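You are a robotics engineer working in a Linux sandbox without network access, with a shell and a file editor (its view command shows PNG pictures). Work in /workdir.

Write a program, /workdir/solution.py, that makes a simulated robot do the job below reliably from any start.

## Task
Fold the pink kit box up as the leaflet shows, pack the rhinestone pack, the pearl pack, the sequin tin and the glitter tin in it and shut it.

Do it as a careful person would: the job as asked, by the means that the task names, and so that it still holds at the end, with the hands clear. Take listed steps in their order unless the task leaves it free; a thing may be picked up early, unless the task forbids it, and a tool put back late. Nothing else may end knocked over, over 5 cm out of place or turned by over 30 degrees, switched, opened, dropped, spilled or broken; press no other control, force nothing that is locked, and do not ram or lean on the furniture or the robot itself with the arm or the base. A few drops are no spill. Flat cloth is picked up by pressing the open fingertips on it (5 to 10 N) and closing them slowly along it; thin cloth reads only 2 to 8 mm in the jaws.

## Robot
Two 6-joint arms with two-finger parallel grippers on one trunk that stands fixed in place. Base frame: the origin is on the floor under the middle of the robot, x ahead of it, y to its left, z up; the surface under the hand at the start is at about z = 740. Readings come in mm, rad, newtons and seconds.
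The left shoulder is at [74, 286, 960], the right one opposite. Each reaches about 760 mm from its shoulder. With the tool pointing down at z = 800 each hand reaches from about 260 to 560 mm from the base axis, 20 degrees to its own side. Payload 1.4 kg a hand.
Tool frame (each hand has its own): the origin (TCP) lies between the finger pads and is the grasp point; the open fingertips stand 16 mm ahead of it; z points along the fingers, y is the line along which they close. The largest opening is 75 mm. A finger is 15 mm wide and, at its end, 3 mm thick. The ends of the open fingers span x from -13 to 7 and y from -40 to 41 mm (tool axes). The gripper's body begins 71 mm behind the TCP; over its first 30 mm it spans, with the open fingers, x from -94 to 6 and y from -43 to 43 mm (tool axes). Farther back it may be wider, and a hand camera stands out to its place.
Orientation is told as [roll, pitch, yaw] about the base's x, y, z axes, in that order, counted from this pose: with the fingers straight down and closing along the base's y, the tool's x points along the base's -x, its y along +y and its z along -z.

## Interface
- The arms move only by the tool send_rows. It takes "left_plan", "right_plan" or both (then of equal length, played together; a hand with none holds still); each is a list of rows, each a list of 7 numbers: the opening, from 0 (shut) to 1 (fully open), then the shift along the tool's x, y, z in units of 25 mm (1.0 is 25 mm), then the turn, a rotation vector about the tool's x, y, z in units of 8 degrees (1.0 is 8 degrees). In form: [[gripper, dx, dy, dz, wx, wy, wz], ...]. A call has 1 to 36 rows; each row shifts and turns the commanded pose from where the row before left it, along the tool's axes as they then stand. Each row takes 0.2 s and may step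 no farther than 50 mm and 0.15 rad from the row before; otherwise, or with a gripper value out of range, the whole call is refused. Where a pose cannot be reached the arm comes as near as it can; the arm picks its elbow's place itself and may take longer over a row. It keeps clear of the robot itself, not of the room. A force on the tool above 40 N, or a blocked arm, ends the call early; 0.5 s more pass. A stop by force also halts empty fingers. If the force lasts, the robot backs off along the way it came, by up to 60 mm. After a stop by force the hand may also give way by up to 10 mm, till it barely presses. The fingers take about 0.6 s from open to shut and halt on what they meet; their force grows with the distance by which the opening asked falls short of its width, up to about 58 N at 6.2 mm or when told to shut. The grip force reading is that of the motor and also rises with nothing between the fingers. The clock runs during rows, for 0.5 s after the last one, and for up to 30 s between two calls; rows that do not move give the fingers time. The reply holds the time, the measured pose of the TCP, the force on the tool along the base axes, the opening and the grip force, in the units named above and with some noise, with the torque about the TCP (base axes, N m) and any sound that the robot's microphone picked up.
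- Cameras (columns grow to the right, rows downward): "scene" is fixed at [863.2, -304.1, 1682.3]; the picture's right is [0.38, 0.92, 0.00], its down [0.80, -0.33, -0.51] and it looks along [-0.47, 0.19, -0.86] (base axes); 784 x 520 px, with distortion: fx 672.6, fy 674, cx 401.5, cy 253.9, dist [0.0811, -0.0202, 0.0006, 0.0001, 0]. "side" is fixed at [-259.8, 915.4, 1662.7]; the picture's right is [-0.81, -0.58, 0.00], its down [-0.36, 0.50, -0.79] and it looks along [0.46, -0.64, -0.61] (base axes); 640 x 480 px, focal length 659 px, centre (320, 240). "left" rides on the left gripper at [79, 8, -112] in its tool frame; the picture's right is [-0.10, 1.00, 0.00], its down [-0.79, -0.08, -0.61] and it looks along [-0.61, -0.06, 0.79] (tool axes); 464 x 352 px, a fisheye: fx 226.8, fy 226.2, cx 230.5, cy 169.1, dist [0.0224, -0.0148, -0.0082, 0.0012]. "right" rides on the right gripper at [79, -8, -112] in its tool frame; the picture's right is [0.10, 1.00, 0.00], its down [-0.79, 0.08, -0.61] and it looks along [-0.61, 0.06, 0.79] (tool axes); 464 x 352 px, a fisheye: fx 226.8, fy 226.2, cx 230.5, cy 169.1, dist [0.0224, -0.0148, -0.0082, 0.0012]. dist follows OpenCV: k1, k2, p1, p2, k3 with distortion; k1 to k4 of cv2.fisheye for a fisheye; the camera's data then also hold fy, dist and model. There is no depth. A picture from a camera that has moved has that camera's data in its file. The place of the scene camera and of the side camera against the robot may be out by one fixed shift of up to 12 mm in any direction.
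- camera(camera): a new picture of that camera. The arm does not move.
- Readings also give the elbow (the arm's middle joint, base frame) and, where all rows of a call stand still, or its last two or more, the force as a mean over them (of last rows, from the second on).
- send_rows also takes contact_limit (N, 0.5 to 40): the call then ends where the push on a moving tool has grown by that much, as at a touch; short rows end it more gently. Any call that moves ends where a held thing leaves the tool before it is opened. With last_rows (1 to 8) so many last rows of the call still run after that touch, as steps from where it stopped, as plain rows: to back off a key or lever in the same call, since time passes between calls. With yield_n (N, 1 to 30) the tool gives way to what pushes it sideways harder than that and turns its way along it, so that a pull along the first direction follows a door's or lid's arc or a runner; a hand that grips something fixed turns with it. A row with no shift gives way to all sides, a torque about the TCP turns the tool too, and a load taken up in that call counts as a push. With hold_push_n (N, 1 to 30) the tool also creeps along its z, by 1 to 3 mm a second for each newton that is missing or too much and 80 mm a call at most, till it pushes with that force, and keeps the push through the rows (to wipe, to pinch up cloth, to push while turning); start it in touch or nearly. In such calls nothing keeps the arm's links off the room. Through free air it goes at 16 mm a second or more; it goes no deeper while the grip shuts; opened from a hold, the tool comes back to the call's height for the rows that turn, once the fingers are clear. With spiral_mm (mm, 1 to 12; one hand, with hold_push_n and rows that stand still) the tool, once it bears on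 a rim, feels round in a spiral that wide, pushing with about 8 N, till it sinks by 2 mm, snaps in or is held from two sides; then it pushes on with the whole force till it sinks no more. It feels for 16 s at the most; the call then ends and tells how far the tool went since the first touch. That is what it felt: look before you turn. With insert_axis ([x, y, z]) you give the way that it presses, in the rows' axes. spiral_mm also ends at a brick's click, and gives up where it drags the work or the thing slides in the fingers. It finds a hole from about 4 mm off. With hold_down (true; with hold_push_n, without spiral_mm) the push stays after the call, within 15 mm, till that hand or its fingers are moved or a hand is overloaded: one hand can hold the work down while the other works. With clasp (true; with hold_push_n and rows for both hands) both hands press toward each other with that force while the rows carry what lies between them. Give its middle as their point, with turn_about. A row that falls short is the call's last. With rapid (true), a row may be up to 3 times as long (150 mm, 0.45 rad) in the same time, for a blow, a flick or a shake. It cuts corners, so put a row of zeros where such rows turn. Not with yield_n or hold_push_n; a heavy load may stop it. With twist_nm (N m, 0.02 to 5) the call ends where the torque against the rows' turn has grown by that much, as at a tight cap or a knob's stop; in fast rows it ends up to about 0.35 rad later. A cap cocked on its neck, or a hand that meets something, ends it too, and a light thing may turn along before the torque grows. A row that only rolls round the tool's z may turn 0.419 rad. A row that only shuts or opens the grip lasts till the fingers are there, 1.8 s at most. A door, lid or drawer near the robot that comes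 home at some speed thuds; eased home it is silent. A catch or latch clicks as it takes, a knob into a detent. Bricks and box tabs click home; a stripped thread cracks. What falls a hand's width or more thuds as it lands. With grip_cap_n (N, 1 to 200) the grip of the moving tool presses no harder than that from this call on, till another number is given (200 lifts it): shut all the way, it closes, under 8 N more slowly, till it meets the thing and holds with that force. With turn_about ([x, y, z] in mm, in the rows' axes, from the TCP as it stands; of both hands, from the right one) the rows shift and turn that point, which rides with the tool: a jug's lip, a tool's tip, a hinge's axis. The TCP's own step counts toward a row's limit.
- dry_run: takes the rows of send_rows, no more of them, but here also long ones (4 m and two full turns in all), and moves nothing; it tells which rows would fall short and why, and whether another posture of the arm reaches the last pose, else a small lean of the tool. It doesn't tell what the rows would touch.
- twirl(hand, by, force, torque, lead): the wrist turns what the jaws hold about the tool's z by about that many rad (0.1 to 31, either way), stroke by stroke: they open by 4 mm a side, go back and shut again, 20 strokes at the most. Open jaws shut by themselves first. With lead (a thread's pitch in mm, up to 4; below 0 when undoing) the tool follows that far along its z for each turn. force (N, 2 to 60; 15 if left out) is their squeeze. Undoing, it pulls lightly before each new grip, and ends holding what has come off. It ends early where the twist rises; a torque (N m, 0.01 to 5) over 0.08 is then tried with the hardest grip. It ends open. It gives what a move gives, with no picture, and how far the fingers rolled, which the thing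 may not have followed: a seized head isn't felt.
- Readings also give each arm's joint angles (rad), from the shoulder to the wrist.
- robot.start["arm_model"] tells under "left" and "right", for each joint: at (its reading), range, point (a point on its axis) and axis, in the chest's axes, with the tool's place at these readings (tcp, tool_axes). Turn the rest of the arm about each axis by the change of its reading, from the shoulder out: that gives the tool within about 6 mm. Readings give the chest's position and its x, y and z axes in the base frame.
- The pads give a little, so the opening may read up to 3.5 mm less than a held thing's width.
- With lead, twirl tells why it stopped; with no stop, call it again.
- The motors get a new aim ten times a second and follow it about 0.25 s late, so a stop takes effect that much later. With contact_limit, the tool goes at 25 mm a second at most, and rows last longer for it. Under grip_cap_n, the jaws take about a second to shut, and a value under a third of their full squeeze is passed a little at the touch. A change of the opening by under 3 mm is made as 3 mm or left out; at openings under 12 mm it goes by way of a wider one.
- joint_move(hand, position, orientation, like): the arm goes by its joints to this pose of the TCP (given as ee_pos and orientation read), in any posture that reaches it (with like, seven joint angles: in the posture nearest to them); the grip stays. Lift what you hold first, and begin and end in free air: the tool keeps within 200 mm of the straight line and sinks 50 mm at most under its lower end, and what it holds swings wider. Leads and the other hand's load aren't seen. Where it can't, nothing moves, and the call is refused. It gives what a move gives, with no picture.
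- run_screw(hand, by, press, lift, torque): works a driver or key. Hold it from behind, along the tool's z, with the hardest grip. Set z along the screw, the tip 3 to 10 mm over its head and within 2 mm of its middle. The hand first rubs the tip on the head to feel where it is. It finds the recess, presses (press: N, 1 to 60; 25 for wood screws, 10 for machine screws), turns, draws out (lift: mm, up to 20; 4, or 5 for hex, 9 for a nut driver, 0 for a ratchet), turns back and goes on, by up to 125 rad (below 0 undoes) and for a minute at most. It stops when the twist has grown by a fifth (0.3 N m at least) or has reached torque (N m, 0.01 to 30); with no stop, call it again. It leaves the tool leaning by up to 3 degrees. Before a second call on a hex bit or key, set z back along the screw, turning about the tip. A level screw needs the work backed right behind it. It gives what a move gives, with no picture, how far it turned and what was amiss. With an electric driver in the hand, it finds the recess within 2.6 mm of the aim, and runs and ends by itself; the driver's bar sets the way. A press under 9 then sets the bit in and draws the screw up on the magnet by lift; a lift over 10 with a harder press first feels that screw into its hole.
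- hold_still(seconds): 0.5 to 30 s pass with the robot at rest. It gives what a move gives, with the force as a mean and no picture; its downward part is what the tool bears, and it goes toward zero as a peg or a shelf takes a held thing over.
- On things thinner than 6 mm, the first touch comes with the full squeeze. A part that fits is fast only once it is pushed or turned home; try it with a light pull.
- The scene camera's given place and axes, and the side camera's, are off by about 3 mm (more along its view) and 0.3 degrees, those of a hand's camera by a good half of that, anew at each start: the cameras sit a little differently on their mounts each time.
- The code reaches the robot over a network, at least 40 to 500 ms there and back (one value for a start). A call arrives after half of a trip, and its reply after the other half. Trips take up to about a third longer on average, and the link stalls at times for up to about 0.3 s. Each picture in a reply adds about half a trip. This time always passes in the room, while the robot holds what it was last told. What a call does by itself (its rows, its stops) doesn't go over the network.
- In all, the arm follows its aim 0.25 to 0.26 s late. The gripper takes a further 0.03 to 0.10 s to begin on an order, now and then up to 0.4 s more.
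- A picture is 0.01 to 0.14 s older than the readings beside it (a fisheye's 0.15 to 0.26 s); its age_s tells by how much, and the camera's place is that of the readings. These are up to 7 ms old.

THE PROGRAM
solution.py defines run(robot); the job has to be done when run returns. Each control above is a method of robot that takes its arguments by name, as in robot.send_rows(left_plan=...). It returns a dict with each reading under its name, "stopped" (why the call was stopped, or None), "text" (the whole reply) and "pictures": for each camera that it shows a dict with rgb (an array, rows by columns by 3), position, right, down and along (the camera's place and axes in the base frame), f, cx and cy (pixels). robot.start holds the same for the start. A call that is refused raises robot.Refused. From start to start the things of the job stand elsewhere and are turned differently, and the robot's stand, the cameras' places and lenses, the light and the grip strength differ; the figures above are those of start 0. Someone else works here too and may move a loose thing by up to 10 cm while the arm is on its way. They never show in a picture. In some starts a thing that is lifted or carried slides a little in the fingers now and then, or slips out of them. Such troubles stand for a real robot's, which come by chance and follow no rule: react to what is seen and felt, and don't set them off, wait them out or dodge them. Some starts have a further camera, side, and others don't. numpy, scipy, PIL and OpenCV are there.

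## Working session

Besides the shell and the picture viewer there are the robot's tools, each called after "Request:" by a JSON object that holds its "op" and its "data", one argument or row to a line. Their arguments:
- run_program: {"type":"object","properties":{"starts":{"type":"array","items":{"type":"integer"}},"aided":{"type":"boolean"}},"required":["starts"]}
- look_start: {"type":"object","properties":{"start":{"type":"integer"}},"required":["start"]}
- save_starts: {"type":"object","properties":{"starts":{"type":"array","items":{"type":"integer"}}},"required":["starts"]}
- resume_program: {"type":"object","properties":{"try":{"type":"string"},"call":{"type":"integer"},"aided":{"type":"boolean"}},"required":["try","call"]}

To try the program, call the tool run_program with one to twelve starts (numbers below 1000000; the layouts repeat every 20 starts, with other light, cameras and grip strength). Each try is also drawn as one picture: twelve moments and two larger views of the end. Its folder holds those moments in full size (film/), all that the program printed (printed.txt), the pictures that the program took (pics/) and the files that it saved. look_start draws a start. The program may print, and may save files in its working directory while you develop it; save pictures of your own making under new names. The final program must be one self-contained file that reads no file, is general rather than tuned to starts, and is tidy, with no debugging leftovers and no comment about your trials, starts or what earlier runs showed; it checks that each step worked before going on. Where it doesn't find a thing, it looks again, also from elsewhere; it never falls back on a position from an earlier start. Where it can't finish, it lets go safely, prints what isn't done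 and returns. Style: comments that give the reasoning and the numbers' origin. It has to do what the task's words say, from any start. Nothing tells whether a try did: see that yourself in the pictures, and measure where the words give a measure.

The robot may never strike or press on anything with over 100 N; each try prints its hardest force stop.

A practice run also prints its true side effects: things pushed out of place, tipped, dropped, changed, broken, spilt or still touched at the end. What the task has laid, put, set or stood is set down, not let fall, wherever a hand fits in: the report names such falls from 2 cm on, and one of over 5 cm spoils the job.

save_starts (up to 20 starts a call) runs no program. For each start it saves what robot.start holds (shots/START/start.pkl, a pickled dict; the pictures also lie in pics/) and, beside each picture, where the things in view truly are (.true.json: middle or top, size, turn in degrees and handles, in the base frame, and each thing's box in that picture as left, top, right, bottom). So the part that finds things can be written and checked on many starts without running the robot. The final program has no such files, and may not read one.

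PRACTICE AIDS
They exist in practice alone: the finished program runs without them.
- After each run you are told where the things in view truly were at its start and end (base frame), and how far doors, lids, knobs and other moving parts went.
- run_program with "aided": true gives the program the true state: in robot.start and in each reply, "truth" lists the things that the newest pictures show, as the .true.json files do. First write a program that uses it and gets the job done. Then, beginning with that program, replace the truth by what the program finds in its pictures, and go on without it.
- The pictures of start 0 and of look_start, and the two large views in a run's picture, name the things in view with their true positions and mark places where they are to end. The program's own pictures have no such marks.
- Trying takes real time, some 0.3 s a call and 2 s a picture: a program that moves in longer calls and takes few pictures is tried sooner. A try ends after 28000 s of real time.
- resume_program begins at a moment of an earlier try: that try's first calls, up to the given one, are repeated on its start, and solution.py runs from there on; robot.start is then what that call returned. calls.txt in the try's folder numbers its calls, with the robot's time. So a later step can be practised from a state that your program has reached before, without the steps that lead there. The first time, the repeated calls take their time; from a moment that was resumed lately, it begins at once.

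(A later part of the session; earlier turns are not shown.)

Request:
{"op": "run_program", "data": {
  "starts": [40,47,53,42],
  "aided": true
}}

```text
start 40: the program ran to its end; ended at 3263 s after 1492 calls; force stops 1, the hardest at 46 N; side effects: none; picture: runs/060_start40/film.png
truly, at the start (base frame, mm): pink kit box middle [410.0, 119.0, 750.0], turned 3.0 degrees; rhinestone pack middle [325.0, -286.0, 758.0], turned 16.0 degrees; pink kit box inside top [410.0, 121.0, 752.0], turned 3.0 degrees; pearl pack middle [462.0, -312.0, 758.0], turned 48.0 degrees; sequin tin middle [332.0, -145.0, 758.0], turned 22.0 degrees; glitter tin middle [333.0, -395.0, 755.0], turned -139.0 degrees; pink kit box left front ear middle [308.0, 1.0, 750.0], turned to -0.0 degrees (shut 90.0, open 0.0); pink kit box left side middle [302.0, 113.0, 750.0], turned to -0.0 degrees (shut 90.0, open 0.0); teal project board middle [375.0, 58.0, 744.0], turned -89.0 degrees; pink kit box front wall middle [416.0, 6.0, 750.0], turned to -0.0 degrees (shut 90.0, open 0.0); pink kit box wall top middle [418.0, -24.0, 750.0], turned to 0.0 degrees (shut 90.0, open 0.0); pink kit box inner wall middle [419.0, -53.0, 750.0], turned to 0.0 degrees (shut 90.0, open 0.0); pink kit box left back ear middle [297.0, 226.0, 750.0], turned to 0.0 degrees (shut 90.0, open 0.0); pink kit box right front ear middle [524.0, 12.0, 750.0], turned to -0.0 degrees (shut 90.0, open 0.0); pink kit box back wall middle [404.0, 232.0, 750.0], turned to -0.0 degrees (shut 90.0, open 0.0); pink kit box right side middle [518.0, 125.0, 750.0], turned to 0.0 degrees (shut 90.0, open 0.0)
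truly, at the end (base frame, mm): pink kit box middle [408.0, 55.0, 750.0], turned -7.0 degrees; rhinestone pack middle [371.0, 26.0, 761.0], turned 174.0 degrees; pink kit box inside top [408.0, 57.0, 752.0], turned -7.0 degrees; pearl pack middle [434.0, 18.0, 761.0], turned 171.0 degrees; sequin tin middle [450.0, 68.0, 761.0], turned 36.0 degrees; glitter tin middle [376.0, 78.0, 761.0], turned 44.0 degrees; pink t-shirt middle [437.0, 640.0, 762.0], its own corners (two of the hem, then the upper outer ends) [[386.0, 617.0, 743.0], [441.0, 646.0, 742.0], [469.0, 578.0, 741.0], [393.0, 755.0, 741.0]], the middle of its top edge [482.0, 675.0, 742.0], 22% lying open; pink kit box left lid wing middle [340.0, 139.0, 868.0], turned to 89.8 degrees (shut 90.0, open 0.0); pink kit box lid middle [419.0, 150.0, 871.0], turned to 54.5 degrees (shut 90.0, open 0.0); pink kit box left back ear middle [366.0, 143.0, 776.0], turned to 90.9 degrees (shut 90.0, open 0.0); pink kit box back wall middle [420.0, 157.0, 772.0], turned to 52.1 degrees (shut 90.0, open 0.0); pink kit box lid flap middle [414.0, 111.0, 964.0], turned to 30.5 degrees (shut 90.0, open 0.0); pink kit box wall top middle [398.0, -28.0, 804.0], turned to 77.9 degrees (shut 90.0, open 0.0); pink kit box front wall middle [398.0, -31.0, 777.0], turned to 89.6 degrees (shut 90.0, open 0.0); pink kit box right lid wing middle [493.0, 121.0, 868.0], turned to 90.3 degrees (shut 90.0, open 0.0); pink kit box inner wall middle [399.0, -24.0, 779.0], turned to 101.2 degrees (shut 90.0, open 0.0)
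truly, parts that move: pink kit box left front ear turns from 90 (shut) to 0 (open) degrees: -0 at the start, -9.9 to 154.3 on the way, 90.8 at the end; pink kit box left side turns from 90 (shut) to 0 (open) degrees: -0 at the start, -0 to 139.4 on the way, 91.4 at the end; pink kit box front wall turns from 90 (shut) to 0 (open) degrees: -0 at the start, -0.1 to 90.7 on the way, 89.6 at the end; pink kit box wall top turns from 90 (shut) to 0 (open) degrees: 0 at the start, -0.5 to 92 on the way, 77.9 at the end; pink kit box inner wall turns from 90 (shut) to 0 (open) degrees: 0 at the start, -0.1 to 111 on the way, 101.2 at the end; pink kit box left back ear turns from 90 (shut) to 0 (open) degrees: 0 at the start, -9.9 to 160.8 on the way, 90.9 at the end; pink kit box right front ear turns from 90 (shut) to 0 (open) degrees: -0 at the start, -21.4 to 153.4 on the way, 89.6 at the end; pink kit box back wall turns from 90 (shut) to 0 (open) degrees: -0 at the start, -2.5 to 90.5 on the way, 52.1 at the end
[1488 3256s] GAVE UP the lid does not stay shut

start 47: the program ran to its end; ended at 2414 s after 1052 calls; force stops 3, the hardest at 44 N; side effects: none; picture: runs/060_start47/film.png
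truly, at the start (base frame, mm): pink kit box middle [339.0, 39.0, 750.0], turned 0.0 degrees; rhinestone pack middle [278.0, -278.0, 758.0], turned -155.0 degrees; pink kit box inside top [339.0, 41.0, 752.0], turned 0.0 degrees; pearl pack middle [355.0, -290.0, 758.0], turned 149.0 degrees; sequin tin middle [456.0, -175.0, 758.0], turned 76.0 degrees; glitter tin middle [327.0, -390.0, 758.0], turned -168.0 degrees; pink kit box left side middle [231.0, 39.0, 750.0], turned to -0.0 degrees (shut 90.0, open 0.0); teal project board middle [339.0, 41.0, 744.0], turned -90.0 degrees; pink kit box left front ear middle [231.0, -74.0, 750.0], turned to -0.0 degrees (shut 90.0, open 0.0); pink kit box front wall middle [339.0, -74.0, 750.0], turned to -0.0 degrees (shut 90.0, open 0.0); pink kit box wall top middle [340.0, -104.0, 750.0], turned to -0.0 degrees (shut 90.0, open 0.0); pink kit box left back ear middle [231.0, 151.0, 750.0], turned to 0.0 degrees (shut 90.0, open 0.0); pink kit box back wall middle [339.0, 152.0, 750.0], turned to -0.0 degrees (shut 90.0, open 0.0); pink kit box inner wall middle [340.0, -134.0, 750.0], turned to -0.0 degrees (shut 90.0, open 0.0); pink kit box right side middle [447.0, 39.0, 750.0], turned to -0.0 degrees (shut 90.0, open 0.0); pink kit box right front ear middle [447.0, -73.0, 750.0], turned to -0.0 degrees (shut 90.0, open 0.0)
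truly, at the end (base frame, mm): pink kit box middle [365.0, 58.0, 750.0], turned 1.0 degrees; rhinestone pack middle [331.0, 29.0, 761.0], turned 2.0 degrees; pink kit box inside top [365.0, 60.0, 752.0], turned 1.0 degrees; pearl pack middle [329.0, 92.0, 761.0], turned 179.0 degrees; sequin tin middle [394.0, 25.0, 761.0], turned -134.0 degrees; glitter tin middle [394.0, 82.0, 761.0], turned 14.0 degrees; pink kit box lid middle [364.0, 156.0, 871.0], turned to 54.0 degrees (shut 90.0, open 0.0); pink kit box left lid wing middle [285.0, 134.0, 868.0], turned to 85.2 degrees (shut 90.0, open 0.0); pink kit box back wall middle [364.0, 162.0, 771.0], turned to 51.8 degrees (shut 90.0, open 0.0); pink kit box lid flap middle [364.0, 118.0, 965.0], turned to 29.2 degrees (shut 90.0, open 0.0); pink kit box left back ear middle [311.0, 138.0, 778.0], turned to 96.6 degrees (shut 90.0, open 0.0); pink kit box right lid wing middle [442.0, 136.0, 868.0], turned to 88.2 degrees (shut 90.0, open 0.0); pink kit box right back ear middle [417.0, 139.0, 778.0], turned to 96.1 degrees (shut 90.0, open 0.0); pink kit box wall top middle [366.0, -25.0, 804.0], turned to 79.7 degrees (shut 90.0, open 0.0); pink kit box front wall middle [366.0, -28.0, 777.0], turned to 89.6 degrees (shut 90.0, open 0.0); pink kit box inner wall middle [366.0, -21.0, 779.0], turned to 99.4 degrees (shut 90.0, open 0.0)
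truly, parts that move: pink kit box left side turns from 90 (shut) to 0 (open) degrees: -0 at the start, -0 to 140.4 on the way, 88.7 at the end; pink kit box left front ear turns from 90 (shut) to 0 (open) degrees: -0 at the start, -11.9 to 156.1 on the way, 89.6 at the end; pink kit box front wall turns from 90 (shut) to 0 (open) degrees: -0 at the start, -0 to 90.7 on the way, 89.6 at the end; pink kit box wall top turns from 90 (shut) to 0 (open) degrees: -0 at the start, -0.3 to 94 on the way, 79.7 at the end; pink kit box left back ear turns from 90 (shut) to 0 (open) degrees: 0 at the start, -11.9 to 162.2 on the way, 96.6 at the end; pink kit box back wall turns from 90 (shut) to 0 (open) degrees: -0 at the start, -1.9 to 90.6 on the way, 51.8 at the end; pink kit box inner wall turns from 90 (shut) to 0 (open) degrees: -0 at the start, -0 to 110.4 on the way, 99.4 at the end; pink kit box right side turns from 90 (shut) to 0 (open) degrees: -0 at the start, -0 to 142.7 on the way, 88.7 at the end
[1048 2407s] GAVE UP the lid does not stay shut

start 53: the program ran to its end; ended at 396 s after 243 calls; force stops 1, the hardest at 40 N; side effects: kit box is still touched; picture: runs/060_start53/film.png
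truly, at the start (base frame, mm): pink kit box middle [482.0, 85.0, 750.0], turned -1.0 degrees; rhinestone pack middle [495.0, -371.0, 754.0], turned 96.0 degrees; pink kit box inside top [482.0, 87.0, 752.0], turned -1.0 degrees; pearl pack middle [601.0, -332.0, 758.0], turned -74.0 degrees; sequin tin middle [356.0, -104.0, 758.0], turned -71.0 degrees; glitter tin middle [622.0, -206.0, 758.0], turned 113.0 degrees; pink kit box left side middle [374.0, 87.0, 750.0], turned to -0.0 degrees (shut 90.0, open 0.0); pink kit box left back ear middle [377.0, 200.0, 750.0], turned to 0.0 degrees (shut 90.0, open 0.0); pink kit box left front ear middle [372.0, -25.0, 750.0], turned to -0.0 degrees (shut 90.0, open 0.0); teal project board middle [482.0, 87.0, 744.0], turned -91.0 degrees; pink kit box inner wall middle [478.0, -88.0, 750.0], turned to 0.0 degrees (shut 90.0, open 0.0); pink kit box back wall middle [485.0, 198.0, 750.0], turned to -0.0 degrees (shut 90.0, open 0.0); pink kit box front wall middle [480.0, -28.0, 750.0], turned to -0.0 degrees (shut 90.0, open 0.0); pink kit box wall top middle [479.0, -58.0, 750.0], turned to -0.0 degrees (shut 90.0, open 0.0); pink kit box left lid wing middle [389.0, 312.0, 750.0], turned to 0.0 degrees (shut 90.0, open 0.0); pink kit box right side middle [590.0, 83.0, 750.0], turned to -0.0 degrees (shut 90.0, open 0.0)
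truly, at the end (base frame, mm): pink kit box middle [491.0, 86.0, 750.0], turned 0.0 degrees; rhinestone pack middle [495.0, -371.0, 754.0], turned 96.0 degrees; pink kit box inside top [491.0, 88.0, 752.0], turned 0.0 degrees; pearl pack middle [601.0, -332.0, 758.0], turned -74.0 degrees; sequin tin middle [356.0, -104.0, 758.0], turned -71.0 degrees; glitter tin middle [622.0, -206.0, 758.0], turned 113.0 degrees; pink kit box left side middle [394.0, 86.0, 772.0], turned to 53.4 degrees (shut 90.0, open 0.0); teal project board middle [483.0, 87.0, 744.0], turned -91.0 degrees; pink kit box left front ear middle [394.0, -26.0, 772.0], turned to -0.0 degrees (shut 90.0, open 0.0); pink kit box left back ear middle [394.0, 199.0, 772.0], turned to 0.0 degrees (shut 90.0, open 0.0); pink kit box front wall middle [491.0, -27.0, 751.0], turned to 0.4 degrees (shut 90.0, open 0.0); pink kit box back wall middle [491.0, 200.0, 751.0], turned to 0.0 degrees (shut 90.0, open 0.0); pink kit box wall top middle [491.0, -57.0, 751.0], turned to -0.0 degrees (shut 90.0, open 0.0); pink kit box inner wall middle [491.0, -86.0, 751.0], turned to -0.0 degrees (shut 90.0, open 0.0); pink kit box right side middle [599.0, 87.0, 751.0], turned to 1.0 degrees (shut 90.0, open 0.0); pink kit box left lid wing middle [393.0, 311.0, 751.0], turned to 0.0 degrees (shut 90.0, open 0.0)
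truly, parts that move: pink kit box left side turns from 90 (shut) to 0 (open) degrees: -0 at the start, -0 to 97.9 on the way, 53.4 at the end; pink kit box left back ear turns from 90 (shut) to 0 (open) degrees: 0 at the start, 0 to 0.1 on the way, 0 at the end; pink kit box left front ear turns from 90 (shut) to 0 (open) degrees: -0 at the start, -0 to -0 on the way, -0 at the end; pink kit box inner wall turns from 90 (shut) to 0 (open) degrees: 0 at the start, 0 to 0 on the way, -0 at the end; pink kit box back wall turns from 90 (shut) to 0 (open) degrees: -0 at the start, -0 to 0.3 on the way, 0 at the end; pink kit box front wall turns from 90 (shut) to 0 (open) degrees: -0 at the start, -0 to 0.5 on the way, 0.4 at the end; pink kit box wall top turns from 90 (shut) to 0 (open) degrees: -0 at the start, -0 to -0 on the way, -0 at the end; pink kit box left lid wing turns from 90 (shut) to 0 (open) degrees: 0 at the start, 0 to 0.1 on the way, 0 at the end
[240 394s] GAVE UP the left side does not stay up

start 42: the program ran to its end; ended at 1051 s after 509 calls; force stops 0; side effects: none; picture: runs/060_start42/film.png
truly, at the start (base frame, mm): pink kit box middle [435.0, 95.0, 750.0], turned 1.0 degrees; rhinestone pack middle [433.0, -180.0, 758.0], turned 103.0 degrees; pink kit box inside top [435.0, 97.0, 752.0], turned 1.0 degrees; pearl pack middle [596.0, -248.0, 758.0], turned 6.0 degrees; sequin tin middle [570.0, -108.0, 758.0], turned 125.0 degrees; glitter tin middle [520.0, -332.0, 758.0], turned 0.0 degrees; pink kit box left side middle [327.0, 94.0, 750.0], turned to -0.0 degrees (shut 90.0, open 0.0); pink kit box left front ear middle [328.0, -19.0, 750.0], turned to -0.0 degrees (shut 90.0, open 0.0); pink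 kit box inner wall middle [437.0, -77.0, 750.0], turned to -0.0 degrees (shut 90.0, open 0.0); pink kit box left back ear middle [326.0, 207.0, 750.0], turned to 0.0 degrees (shut 90.0, open 0.0); pink kit box wall top middle [437.0, -48.0, 750.0], turned to -0.0 degrees (shut 90.0, open 0.0); teal project board middle [435.0, 97.0, 744.0], turned -89.0 degrees; pink kit box front wall middle [436.0, -18.0, 750.0], turned to -0.0 degrees (shut 90.0, open 0.0); pink kit box back wall middle [434.0, 208.0, 750.0], turned to -0.0 degrees (shut 90.0, open 0.0); pink kit box left lid wing middle [335.0, 319.0, 750.0], turned to 0.0 degrees (shut 90.0, open 0.0); pink kit box right side middle [543.0, 96.0, 750.0], turned to -0.0 degrees (shut 90.0, open 0.0)
truly, at the end (base frame, mm): pink kit box middle [370.0, -208.0, 764.0], turned -7.0 degrees; pink kit box inside top [370.0, -206.0, 766.0], turned -7.0 degrees; pearl pack middle [596.0, -248.0, 758.0], turned 6.0 degrees; sequin tin middle [570.0, -108.0, 758.0], turned 125.0 degrees; glitter tin middle [520.0, -332.0, 758.0], turned 0.0 degrees; pink kit box inner wall middle [351.0, -302.0, 820.0], turned to 54.1 degrees (shut 90.0, open 0.0); pink kit box wall top middle [350.0, -327.0, 806.0], turned to 50.0 degrees (shut 90.0, open 0.0); pink kit box left front ear middle [302.0, -285.0, 784.0], turned to 88.5 degrees (shut 90.0, open 0.0); pink kit box front wall middle [355.0, -311.0, 782.0], turned to 51.2 degrees (shut 90.0, open 0.0); pink kit box right front ear middle [409.0, -298.0, 798.0], turned to 88.7 degrees (shut 90.0, open 0.0); pink kit box left side middle [283.0, -198.0, 779.0], turned to 83.6 degrees (shut 90.0, open 0.0); pink kit box right side middle [449.0, -219.0, 802.0], turned to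 85.6 degrees (shut 90.0, open 0.0); pink kit box left back ear middle [321.0, -122.0, 788.0], turned to 95.3 degrees (shut 90.0, open 0.0); pink kit box right back ear middle [431.0, -126.0, 802.0], turned to 77.7 degrees (shut 90.0, open 0.0); pink kit box back wall middle [384.0, -96.0, 766.0], turned to -1.1 degrees (shut 90.0, open 0.0); pink t-shirt middle [487.0, 690.0, 762.0], its own corners (two of the hem, then the upper outer ends) [[436.0, 667.0, 743.0], [491.0, 696.0, 742.0], [519.0, 628.0, 741.0], [443.0, 805.0, 741.0]], the middle of its top edge [532.0, 725.0, 742.0], 22% lying open
truly, parts that move: pink kit box left side turns from 90 (shut) to 0 (open) degrees: -0 at the start, -0 to 140.2 on the way, 83.6 at the end; pink kit box left front ear turns from 90 (shut) to 0 (open) degrees: -0 at the start, -11.5 to 151.5 on the way, 88.5 at the end; pink kit box inner wall turns from 90 (shut) to 0 (open) degrees: -0 at the start, -0 to 94.1 on the way, 54.1 at the end; pink kit box left back ear turns from 90 (shut) to 0 (open) degrees: 0 at the start, -11.5 to 162.4 on the way, 95.3 at the end; pink kit box wall top turns from 90 (shut) to 0 (open) degrees: -0 at the start, -0.3 to 94.2 on the way, 50 at the end; pink kit box front wall turns from 90 (shut) to 0 (open) degrees: -0 at the start, -0 to 90.6 on the way, 51.2 at the end; pink kit box back wall turns from 90 (shut) to 0 (open) degrees: -0 at the start, -3.9 to 4.1 on the way, -1.1 at the end; pink kit box left lid wing turns from 90 (shut) to 0 (open) degrees: 0 at the start, 0 to 0.7 on the way, 0.7 at the end
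[506 1045s] GAVE UP the front wall does not lock
```

```bash
cd /workdir; cat runs/060_start53/log.txt | cut -c1-220 | head -40; echo; sed -n '/MARK the ears/,$p' runs/060_start42/log.txt | cut -c1-220
```

```text
[115 159s] cal  11 7 1 4 1 2 1 1 2 2 1 10 3 4 2 4 1 3 2 1 1 1 off [ -3. -14.] ['scene', 'side']
[115 159s] MARK the sides true: 
[123 169s] L23 inspect (479,71,-1) e(-0,0,-0) ls=0/-0
[133 197s]  pinch ls l y0 f-1 r0 t17: 0>26 g 0,0,0,13,12,10,8,6,6
[141 203s] L24 inspect (478,71,-1) e(0,0,-0) ls=7/7
[154 235s]  pinch ls l y0 f-1 r12 t24: 7>42 g 0,0,2,0,14,12,11,10,8,1,8,9
[162 241s] L25 inspect (479,71,-1) e(0,0,-0) ls=15/16
[173 271s]  pinch ls l y0 f-1 r12 t24: 15>47 g 0,0,3,13,11,9,6,9,6,6
[181 277s] L26 inspect (479,71,-1) e(0,0,-0) ls=21/22
[192 306s]  pinch ls l y0 f-1 r12 t24: 21>67 g 0,0,0,11,8,5,8,3,7,7
[200 312s] L27 inspect (479,71,-1) e(-0,0,-0) ls=26/27
[210 334s] LAG [-16.   1.  15.] [-5. -1.  0.] bend_over<fold<fold_ 
[211 340s] STOP stopped (left hand): the force on the tool passed its limit at 40 N (the readings are from after the stop); the commanded pose is now the measured one @ fold<fold_<raise_flap<raise_sides
[212 341s] STOP stopped in row 1 (left hand): the held thing left the tool; the commanded pose is now the measured one @ fold<fold_<raise_flap<raise_sides
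[214 343s] letting go: stopped in row 1 (left hand): the held thing left the tool; the commanded pose is now the measured one
[215 345s] letting go: no clear way for the left arm to [492. 124. 844.]
[216 347s] letting go: no clear way for the left arm to [492. 124. 844.]
[217 349s] letting go: no clear way for the left arm to [492. 124. 844.]
[218 351s] LAG [-17.   0.  12.] [-0. -0.  0.] release<let_go<recovering 
[218 351s] letting go: no clear way for the left arm to [492. 124. 844.]
[219 353s] LAG [-17.   0.  12.] [-0. -0.  0.] release<let_go<recovering 
[219 353s] letting go: no clear way for the left arm to [492. 124. 844.]
[220 354s] LAG [-17.   0.  12.] [-0. -0.  0.] release<let_go<recovering 
[220 354s] letting go: no clear way for the left arm to [492. 124. 844.]
[221 356s] LAG [-17.   1.  12.] [-0. -0.  0.] release<let_go<recovering 
[221 356s] letting go: no clear way for the left arm to [492. 124. 844.]
[222 358s] LAG [-17.   1.  12.] [-0. -0.  0.] release<let_go<recovering 
[222 358s] letting go: no clear way for the left arm to [492. 124. 844.]
[223 360s] LAG [-17.   1.  12.] [-0. -0.  0.] release<let_go<recovering 
[223 360s] letting go: no clear way for the left arm to [492. 124. 844.]
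[224 362s] LAG [-18.   1.  12.] [-0. -0.  0.] release<let_go<recovering 
[224 362s] letting go: no clear way for the left arm to [492. 124. 844.]
[225 364s] LAG [-17.   1.  13.] [-0. -0.  0.] release<let_go<recovering 
[225 364s] letting go: no clear way for the left arm to [492. 124. 844.]
[226 366s] LAG [-17.   1.  13.] [-0. -0.  0.] release<let_go<recovering 
[226 366s] letting go: no clear way for the left arm to [492. 124. 844.]
[227 368s] LAG [-17.   1.  13.] [-0. -0.  0.] release<let_go<recovering 
[227 368s] letting go: no clear way for the left arm to [492. 124. 844.]
[228 370s] LAG [-17.   1.  12.] [-0. -0.  0.] release<let_go<recovering 
[228 370s] letting go: no clear way for the left arm to [492. 124. 844.]

[370 633s] MARK the ears true: ls82 rs85
[370 633s]  plan fold_ear: l 19 9 22
[376 666s] LAG [-24.  63.  22.] [-3. -2. -6.] fold_ear<fold_ears<run 
[385 689s] L43 fold_ea (371,98,-1) e(0,-0,0) ls=83/83 lbe=10/10
[385 689s]  plan fold_ear: l 16 0 22
[400 752s] L44 fold_ea (371,98,-1) e(-1,-0,0) ls=80/79 lbe=97/96
[400 752s]  plan fold_ear: l 9 3 22
[415 806s] L45 fold_ea (370,98,-1) e(-0,-0,0) rs=78/79 rbe=92/93
[415 806s]  plan fold_ear: r 13 3 22
[429 866s] L46 fold_ea (371,99,-0) e(0,0,1) ls=78/78 lfe=92/90
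[429 866s]  plan fold_ear: r 13 2 22
[444 921s] L47 fold_ea (371,99,-0) e(0,-1,1) rs=80/80 rfe=90/89
[444 921s] MARK the front wall true: ls78 lfe90 lbe96 rs80 rfe89 rbe93
[444 921s]  plan raise_front: r 0 -1 0 left side
[462 975s] L48 look_at (367,98,0) e(0,-0,0) fw=51/50 wt=10/10 iw=4/5 ls=85/84 rs=78/79
[462 975s] MARK the inner wall true: fw50 wt10 iw5 ls84 lfe90 lbe96 rs79 rfe89 rbe93
[462 975s]  plan __init__: r 7 -1 0 right side
[473 1010s] STOP stopped in row 4 (right hand): the held thing left the tool; the commanded pose is now the measured one @ move<over<lock_front<run
[478 1014s] letting go: row 1 (row 1: the arm would meet the other arm; short by 4.0 mm and 0.0 rad)
[486 1030s] L49 look_at (367,98,0) e(-42,315,7) TILT8 fw=51/51 wt=10/50 iw=4/54 ls=85/-1 rs=78/-1
[486 1030s] letting go: the box is not seen
[491 1034s] L50 look_at (367,98,0) e(-42,315,7) TILT8 fw=51/51 wt=10/50 iw=4/54 ls=85/-1 rs=78/-1
[491 1034s] letting go: the box is not seen
[496 1038s] L51 look_at (367,98,0) e(-42,315,7) TILT8 fw=51/51 wt=10/50 iw=4/54 ls=85/-1 rs=78/-1
[496 1038s] letting go: the box is not seen
[501 1042s] L52 look_at (367,98,0) e(-42,315,7) TILT8 fw=51/51 wt=10/50 iw=4/54 ls=85/-1 rs=78/-1
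[501 1042s] letting go: the box is not seen
[506 1045s] L53 look_at (367,98,0) e(-42,315,7) TILT8 fw=51/51 wt=10/50 iw=4/54 ls=85/-1 rs=78/-1
[506 1045s] letting go: the box is not seen
[506 1045s] GAVE UP the front wall does not lock
[509 1051s] MARK end true: fw51 wt50 iw54 ls84 lfe88 lbe95 rs86 rfe89 rbe78
```

```bash
cd /workdir && sed -n '/MARK the front wall/,$p' runs/060_start47/log.txt | cut -c1-200
```

```text
[492 1143s] MARK the front wall true: ls76 lfe93 lbe96 rs79 rfe93 rbe96
[492 1143s]  plan raise_front: r 0 -1 0 left side
[510 1201s] L49 look_at (400,95,2) e(1,-1,0) fw=51/51 wt=10/10 iw=4/3 ls=84/84 rs=80/79
[510 1201s] MARK the inner wall true: fw51 wt10 iw3 ls84 lfe93 lbe96 rs79 rfe93 rbe96
[510 1201s]  plan __init__: r 14 -1 10 right side
[521 1242s] STOP stopped in row 4 (right hand): the held thing left the tool; the commanded pose is now the measured one @ move<over<lock_front<run
[530 1258s] heard click, click
[539 1278s] L50 look_at (396,95,2) e(-0,-0,-0) fw=91/90 wt=80/80 iw=98/99 ls=90/89 rs=90/89
[539 1278s] MARK the lid flap true: fw90 wt80 iw99 ls89 lfe90 lbe96 rs89 rfe90 rbe96
[547 1292s] L51 inspect (396,95,2) e(-0,-0,-0) lf=0/0
[556 1321s]  pinch lf l y0 f1 r0 t17: 0>27 g 0,3,16,15,12,10,6,6
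[564 1328s] L52 inspect (396,95,2) e(-0,0,-0) lf=9/10
[577 1363s]  pinch lf l y0 f1 r0 t36: 9>60 g 0,7,14,11,8,4,5,4,4,4,16,16
[585 1370s] L53 inspect (396,90,2) e(-0,-0,-0) lf=25/26
[595 1392s] STOP stopped in row 5 (left hand): the held thing left the tool; the commanded pose is now the measured one @ lift<fold<fold_<raise_flap
[598 1398s]  pinch lf l y0 f1 r0 t36: 25>81 g 0,11,4,0,0,2,5,2,3,0,0,0
[606 1405s] L54 inspect (396,90,2) e(-1,0,-0) lf=38/37
[610 1430s]  pinch lf l y0 f1 r0 t32: 38>104 g 0,0,0
[618 1436s] L55 inspect (396,89,2) e(-0,0,-0) lf=61/61
[618 1436s] MARK the left lid wing true: fw90 wt80 iw99 lf61 ls89 lfe90 lbe96 rs89 rfe90 rbe95
[626 1450s] L56 inspect (396,90,2) e(0,0,-0) llw=2/0
[633 1469s]  pinch llw l y-10 f-1 r0 t17: 2>22 g 0,0,13,10,8,0
[641 1476s] L57 inspect (396,90,2) e(0,0,-0) llw=4/3
[651 1506s]  pinch llw l y-10 f-1 r0 t17: 4>32 g 0,0,5,17,15,14,11,8,8
[659 1514s] L58 inspect (396,90,2) e(0,-0,-0) llw=11/10
[670 1539s]  pinch llw l y-10 f-1 r0 t36: 11>54 g 0,0,15,13,10,7,7,4,1,0
[678 1546s] L59 inspect (398,89,1) e(1,0,0) llw=19/20
[691 1581s]  pinch llw l y-10 f-1 r0 t36: 19>68 g 0,2,15,12,8,4,6,0,4,10,10,10
[699 1588s] L60 inspect (401,89,1) e(1,1,-0) llw=29/31
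[712 1624s]  pinch llw l y-10 f-1 r0 t36: 29>100 g 0,0,10,4,6,5,0,1,2,2,11,11
[720 1630s] L61 inspect (404,88,-0) e(1,1,-0) llw=39/42
[725 1656s]  pinch llw l y-10 f-1 r0 t32: 39>150 g 0,0,1,0
[733 1662s] L62 inspect (404,88,-0) e(0,1,-0) llw=79/80
[738 1690s]  pinch llw l y-10 f-1 r0 t32: 79>152 g 0,0,0,0
[746 1698s] L63 inspect (404,88,-0) e(0,1,-0) llw=87/88
[746 1698s] MARK the right lid wing true: fw90 wt80 iw99 lf60 ls89 lfe90 lbe96 llw88 rs89 rfe90 rbe95
[749 1706s] L64 bring (404,87,-0) e(-0,0,-0)
[749 1706s] drag to (378,66,0)
[758 1724s] L65 drag (378,66,-0) e(0,-0,-0)
[767 1740s] L66 inspect (378,66,-0) e(0,-1,-0) rlw=2/0
[775 1760s]  pinch rlw l y25 f-1 r0 t17: 2>28 g 0,4,12,11,9,7,0
[784 1774s] L67 inspect (379,67,-0) e(1,0,-0) rlw=6/5
[792 1795s]  pinch rlw l y-5 f1 r24 t30: 6>32 g 0,6,10,9,8,0,0
[800 1802s] L68 inspect (378,66,-0) e(0,1,-0) rlw=7/6
[812 1842s]  pinch rlw l y25 f-1 r0 t17: 7>35 g 0,0,0,5,8,13,11,9,7,4,4
[821 1856s] L69 inspect (378,66,-0) e(1,0,-0) rlw=14/15
[832 1888s]  pinch rlw l y-5 f1 r24 t30: 14>55 g 0,9,10,7,4,5,5,3,8,7
[840 1895s] L70 inspect (374,65,0) e(0,0,0) rlw=23/25
[857 1937s]  pinch rlw l y-5 f1 r24 t36: 23>103 g 0,9,9,3,8,7,9,6,6,5,14,12,11,10,10,10
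[865 1944s] L71 inspect (369,63,1) e(-0,1,0) rlw=39/42
[870 1970s]  pinch rlw l y10 f1 r12 t32: 39>150 g 0,0,0,0
[878 1976s] L72 inspect (369,62,1) e(1,1,0) rlw=84/85
[882 2002s]  pinch rlw l y10 f1 r0 t32: 84>152 g 0,0,0
[890 2009s] L73 inspect (369,62,1) e(1,1,0) rlw=91/93
[890 2009s] MARK packing the rhinestone pack true: fw90 wt80 iw99 lf60 ls90 lfe90 lbe95 llw88 rs89 rfe90 rbe95 rlw93
[893 2017s] L74 find_th (368,62,1) e(0,0,0)
[893 2017s] find rhine find_t [ 283. -283.  758.] e[-1.  0. -0.] -5
[893 2017s]  plan pack: r 2 42
[896 2024s] find rhine pick [ 285. -282.  758.] e[ 1.  2. -0.] -0
[905 2046s] L75 pack (369,61,1) e(1,-0,0)
[905 2046s] find rhine pack [335.  33. 761.] e[ 0. -0. -0.] 1
[905 2046s] MARK packing the pearl pack true: fw90 wt80 iw99 lf60 ls90 lfe90 lbe95 llw88 rs89 rfe90 rbe95 rlw93
[908 2052s] L76 find_th (368,62,1) e(0,0,0)
[908 2052s] find pearl find_t [ 361. -295.  758.] e[-0. -0. -0.] -1
[908 2052s]  plan pack: r 4 42
[911 2059s] find pearl pick [ 363. -296.  758.] e[ 2. -1. -0.] 0
[920 2077s] L77 pack (369,61,2) e(1,-0,1)
[920 2077s] find pearl pack [330. 103. 761.] e[-2.  2. -0.] 4
[920 2077s] MARK packing the sequin tin true: fw90 wt80 iw99 lf60 ls90 lfe90 lbe95 llw88 rs89 rfe90 rbe95 rlw93
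[923 2084s] L78 find_th (368,62,1) e(0,0,0)
[923 2084s] find sequi find_t [ 461. -179.  758.] e[-1.  0. -0.] -73
[923 2084s]  plan pack: r 5 45
[926 2091s] find sequi pick [ 463. -178.  758.] e[ 1.  1. -0.] -77
[935 2113s] L79 pack (368,61,1) e(0,-0,0)
[935 2113s] find sequi pack [398.  31. 761.] e[-0.  2. -0.] -48
[935 2113s] MARK packing the glitter tin true: fw90 wt80 iw99 lf60 ls90 lfe90 lbe95 llw88 rs89 rfe90 rbe95 rlw93
[938 2120s] L80 find_th (368,62,1) e(0,0,0)
[938 2120s] find glitt find_t [ 328. -402.  754.] e[-5. -8. -4.] -39
[938 2120s]  plan pack: r 14 45
[941 2127s] find glitt pick [ 335. -404.  750.] e[  2. -10.  -8.] -21
[951 2150s] L81 pack (368,61,1) e(0,-0,0)
[951 2150s] find glitt pack [397.  88. 761.] e[1. 2. 0.] -16
[951 2150s] MARK shutting the lid true: fw90 wt80 iw99 lf60 ls90 lfe90 lbe95 llw88 rs89 rfe90 rbe95 rlw93
[954 2157s] L82 shut (368,61,1) e(0,-0,0) bw=0/0 lid=1/-0
[954 2157s]  plan shut: l 4 1 -20
[964 2184s] L83 bring_l (371,54,1) e(-1,-0,0)
[973 2209s] L84 tuck (371,56,1) e(-1,1,-0) lid=58/58 lf=61/60
[978 2224s] LAG [ 1. 10.  1.] [-1.  7. 26.] tuck<shut<run 
[986 2247s] L85 shut (371,59,0) e(-0,2,-1) bw=52/52 lid=55/54 (lf 86/29) (lbe 97/89)
[991 2258s] L86 shut (371,57,0) e(-0,0,-1) bw=49/-1 lid=58/54 (lf 86/29)
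[991 2258s]  plan shut: l 4 1 -20
[998 2278s] L87 bring_l (371,59,1) e(0,3,0)
[1001 2293s] STOP stopped in row 4 (left hand): the force on the tool passed its limit at 44 N (the readings are from after the stop); the commanded pose is now the measured one @ bring_lid_over<shut<
[1003 2295s] letting go: stopped in row 4 (left hand): the force on the tool passed its limit at 44 N (the readings are from after the stop); the commanded pose is now the measured one
[1008 2304s] L88 shut (370,55,1) e(-1,1,-0) bw=49/52 lid=58/54 (lf 86/29)
[1013 2314s] L89 shut (370,55,1) e(-1,0,-0) bw=49/-1 lid=58/54 (lf 86/29)
[1013 2314s]  plan shut: l 4 1 -20
[1020 2332s] L90 bring_l (371,56,1) e(-1,2,-0)
[1023 2347s] STOP stopped in row 4 (left hand): the force on the tool passed its limit at 41 N (the readings are from after the stop); the commanded pose is now the measured one @ bring_lid_over<shut<
[1025 2349s] letting go: stopped in row 4 (left hand): the force on the tool passed its limit at 41 N (the readings are from after the stop); the commanded pose is now the measured one
[1030 2358s] L91 shut (370,55,1) e(-1,0,-0) bw=49/52 lid=58/54 (lf 86/29)
[1035 2368s] L92 shut (370,54,1) e(-1,0,-0) bw=49/-1 lid=57/54 (lf 86/29)
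[1035 2368s]  plan shut: l 4 1 -20
[1042 2388s] L93 bring_l (371,56,1) e(-0,2,-0)
[1045 2402s] STOP stopped in row 4 (left hand): the force on the tool passed its limit at 42 N (the readings are from after the stop); the commanded pose is now the measured one @ bring_lid_over<shut<
[1047 2404s] letting go: stopped in row 4 (left hand): the force on the tool passed its limit at 42 N (the readings are from after the stop); the commanded pose is now the measured one
[1048 2407s] GAVE UP the lid does not stay shut
[1052 2414s] MARK end true: fw90 wt80 iw99 bw52 lid54 lf29 ls89 lfe90 lbe97 llw85 rs89 rfe90 rbe96 rlw88
```

```bash
cd /workdir && sed -n '/MARK the front wall/,/MARK the lid flap/p;/MARK packing the rhin/,$p' runs/060_start40/log.txt | cut -c1-170; grep MARK runs/060_start40/log.txt | cut -c1-60; ls runs/060_start47/film runs/060_start47/*.pkl
```

```text
[490 1127s] MARK the front wall true: ls76 lfe92 lbe96 rs80 rfe91 rbe92
[490 1127s]  plan raise_front: r 0 -1 0 left side
[508 1187s] L48 look_at (368,101,-0) e(0,-0,-0) fw=51/51 wt=10/10 iw=4/4 ls=84/83 rs=79/80
[508 1187s] MARK the inner wall true: fw51 wt10 iw4 ls83 lfe92 lbe95 rs80 rfe91 rbe92
[508 1187s]  plan __init__: r 7 -1 0 right side
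[519 1226s] STOP stopped in row 4 (right hand): the held thing left the tool; the commanded pose is now the measured one @ move<over<lock_front<run
[529 1244s] heard click, click
[537 1263s] L49 look_at (363,100,0) e(0,-1,0) fw=91/90 wt=80/79 iw=98/100 ls=89/89 rs=87/88
[537 1263s] MARK the lid flap true: fw90 wt79 iw100 ls89 lfe90 lbe95 rs88 rfe90 rbe92
[1293 2735s] MARK packing the rhinestone pack true: fw90 wt79 iw100 lf57 ls89 lfe90 lbe94 llw90 rs89 rfe90 rbe90 rlw93
[1296 2744s] L93 find_th (368,88,6) e(1,2,0)
[1296 2744s] find rhine find_t [ 325. -299.  758.] e[ 1. -1.  0.] 0
[1296 2744s]  plan pack: r 1 42
[1299 2751s] find rhine pick [ 327. -299.  758.] e[ 3. -0. -0.] -1
[1309 2775s] L94 pack (368,87,6) e(1,1,-0)
[1309 2775s] find rhine pack [338.  54. 761.] e[-0.  1. -0.] -0
[1309 2775s] MARK packing the pearl pack true: fw90 wt79 iw100 lf57 ls89 lfe90 lbe94 llw90 rs89 rfe90 rbe90 rlw93
[1312 2783s] L95 find_th (368,88,6) e(1,2,0)
[1312 2783s] find pearl find_t [ 461. -325.  758.] e[-0. -1. -0.] -3
[1312 2783s]  plan pack: r 6 42
[1315 2788s] find pearl pick [ 465. -324.  758.] e[ 4.  1. -0.] 1
[1324 2810s] L96 pack (369,87,6) e(1,1,-0)
[1324 2810s] find pearl pack [398.  59. 760.] e[-2. -1. -1.] 3
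[1324 2810s] MARK packing the sequin tin true: fw90 wt79 iw100 lf57 ls89 lfe90 lbe94 llw90 rs89 rfe90 rbe90 rlw93
[1327 2818s] L97 find_th (368,88,6) e(1,2,0)
[1327 2818s] find sequi find_t [ 331. -157.  758.] e[-0.  0.  0.] -18
[1327 2818s]  plan pack: l 5 45
[1330 2827s] find sequi pick [ 330. -160.  758.] e[-1. -3. -0.] -17
[1339 2846s] L98 pack (368,87,6) e(-0,1,-0)
[1339 2846s] find sequi pack [397. 134. 761.] e[ 0.  3. -0.] -41
[1339 2846s] MARK packing the glitter tin true: fw90 wt79 iw100 lf57 ls89 lfe90 lbe94 llw90 rs89 rfe90 rbe90 rlw93
[1342 2853s] L99 find_th (368,88,6) e(1,2,0)
[1342 2853s] find glitt find_t [ 332. -409.  754.] e[ 0. -1. -0.] -27
[1342 2853s]  plan pack: r 9 45
[1345 2860s] find glitt pick [ 336. -412.  752.] e[ 4. -4. -2.] -56
[1355 2885s] L100 pack (368,87,6) e(0,1,0)
[1355 2885s] find glitt pack [334. 117. 761.] e[-0.  3.  0.] -11
[1355 2885s] MARK shutting the lid true: fw90 wt79 iw100 lf57 ls89 lfe90 lbe94 llw90 rs89 rfe90 rbe90 rlw93
[1358 2892s] L101 shut (369,87,6) e(1,0,0) bw=0/0 lid=0/-0
[1358 2892s]  plan shut: l 7 1 -20
[1368 2919s] L102 bring_l (371,80,6) e(-1,-0,-0)
[1377 2944s] L103 tuck (371,82,6) e(-0,2,-0) lid=56/55 lf=56/57
[1382 2960s] LAG [ 1. 16. -0.] [ 1.  8. 22.] tuck<shut<run 
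[1390 2984s] L104 shut (369,89,6) e(0,2,-0) bw=57/52 lid=45/54 (lf 86/30) (lbe 96/88)
[1395 2994s] L105 shut (369,88,5) e(-0,2,-1) bw=57/-1 lid=45/-1 (lf 86/30)
[1395 2994s]  plan shut: l 8 1 -20
[1402 3015s] L106 bring_l (368,88,6) e(-1,2,-0) (lid 45/54)
[1405 3031s] STOP stopped in row 4 (left hand): the force on the tool passed its limit at 46 N (the readings are from after the stop); the commanded pose is now the measu
[1407 3033s] letting go: stopped in row 4 (left hand): the force on the tool passed its limit at 46 N (the readings are from after the stop); the commanded pose is now th
[1412 3042s] L107 shut (368,88,6) e(-1,3,-0) bw=57/52 lid=46/54 (lf 86/31)
[1417 3053s] L108 shut (367,87,5) e(-2,1,-1) bw=57/-1 lid=46/-1 (lf 86/31)
[1417 3053s]  plan shut: l 8 1 -20
[1424 3074s] L109 bring_l (368,85,6) e(-1,-0,-0)
[1427 3092s] LAG [43. 19. 26.] [ -5. -13.  -7.] bring_lid_over<shut<run 
[1428 3096s] LAG [31.  4. 23.] [ 1.  1. -2.] bring_lid_over<shut<run 
[1429 3097s] LAG [29.  5. 24.] [ 1.  1. -2.] tuck<shut<run 
[1433 3099s] L110 tuck (379,63,-4) e(-1,3,2) lid=44/57 lf=51/-1 (bw 90/68) (lbe 96/120) (rbe 92/121)
[1434 3107s] LAG [27.  3. 22.] [ 3. 16. 10.] tuck<shut<run 
[1435 3109s] LAG [26.  4. 25.] [ 1. 16.  7.] tuck<shut<run 
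[1436 3110s] LAG [25.  1. 28.] [ 2. 15.  8.] tuck<shut<run 
[1437 3112s] LAG [26. -1. 31.] [ 2. 15.  8.] tuck<shut<run 
[1438 3114s] LAG [ 24. -10.  23.] [ 3. 14. 10.] tuck<shut<run 
[1446 3138s] L111 shut (376,57,-3) e(-3,2,2) bw=53/52 lid=44/54 (lf 86/30)
[1451 3150s] L112 shut (378,57,-5) e(-1,2,-0) bw=52/-1 lid=56/54 (lf 86/30)
[1454 3164s] L113 bring (378,56,-5) e(-1,2,-0) (lf 86/30)
[1454 3164s] drag to (402,61,0)
[1463 3181s] L114 drag (396,60,-0) e(-2,0,-0)
[1463 3181s]  plan shut: l 8 1 -20
[1470 3198s] L115 bring_l (397,60,-0) e(-1,1,-0)
[1473 3216s] LAG [22.  6. 39.] [ -7. -10.  -7.] bring_lid_over<shut<run 
[1474 3220s] LAG [23. -4. 39.] [-0. -2. -1.] bring_lid_over<shut<run 
[1475 3221s] LAG [23. -3. 41.] [ 0. -2. -1.] tuck<shut<run 
[1479 3222s] L116 tuck (408,50,-7) e(-1,7,0) lid=46/57 lf=43/31 (bw 90/69) (lbe 96/124) (rbe 92/124) (rlw 91/83)
[1480 3231s] LAG [25. -3. 33.] [ 3. 13.  8.] tuck<shut<run 
[1481 3233s] LAG [24. -2. 35.] [ 2. 14.  8.] tuck<shut<run 
[1482 3235s] LAG [24. -0. 39.] [ 2. 14.  9.] tuck<shut<run 
[1483 3237s] LAG [23. -2. 41.] [ 3. 14.  9.] tuck<shut<run 
[1484 3238s] LAG [ 22. -12.  35.] [ 4. 14.  9.] tuck<shut<run 
[1485 3241s] LAG [ 22. -17.  31.] [-3. -1. -3.] tuck<shut<run 
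[1488 3256s] GAVE UP the lid does not stay shut
[1492 3262s] MARK end true: fw90 wt78 iw101 bw52 lid54 lf30 ls91 lfe91 lbe91 llw90 rs91 rfe90 rbe91 rlw90
[125 204s] MARK the sides true: 
[416 825s] MARK the ears true: ls81 rs86
[490 1127s] MARK the front wall true: ls76 lfe92 lbe96 rs80 
[508 1187s] MARK the inner wall true: fw51 wt10 iw4 ls83 lfe
[537 1263s] MARK the lid flap true: fw90 wt79 iw100 ls89 lfe
[610 1413s] MARK the left lid wing true: fw90 wt79 iw100 lf5
[1147 2412s] MARK the right lid wing true: fw90 wt79 iw100 l
[1293 2735s] MARK packing the rhinestone pack true: fw90 wt7
[1309 2775s] MARK packing the pearl pack true: fw90 wt79 iw1
[1324 2810s] MARK packing the sequin tin true: fw90 wt79 iw1
[1339 2846s] MARK packing the glitter tin true: fw90 wt79 iw
[1355 2885s] MARK shutting the lid true: fw90 wt79 iw100 lf5
[1492 3262s] MARK end true: fw90 wt78 iw101 bw52 lid54 lf30 
runs/060_start47/ck_1052.pkl
runs/060_start47/ck_125.pkl
runs/060_start47/ck_417.pkl
runs/060_start47/ck_492.pkl
runs/060_start47/ck_510.pkl
runs/060_start47/ck_539.pkl
runs/060_start47/ck_618.pkl
runs/060_start47/ck_746.pkl
runs/060_start47/ck_890.pkl
runs/060_start47/ck_905.pkl
runs/060_start47/ck_920.pkl
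runs/060_start47/ck_935.pkl
runs/060_start47/ck_951.pkl
runs/060_start47/looks.pkl
runs/060_start47/rows.pkl

runs/060_start47/film:
00_0s.png
01_345s.png
02_708s.png
03_1279s.png
04_1589s.png
05_1802s.png
06_2018s.png
07_2120s.png
08_2209s.png
09_2304s.png
10_2358s.png
11_2414s.png
```

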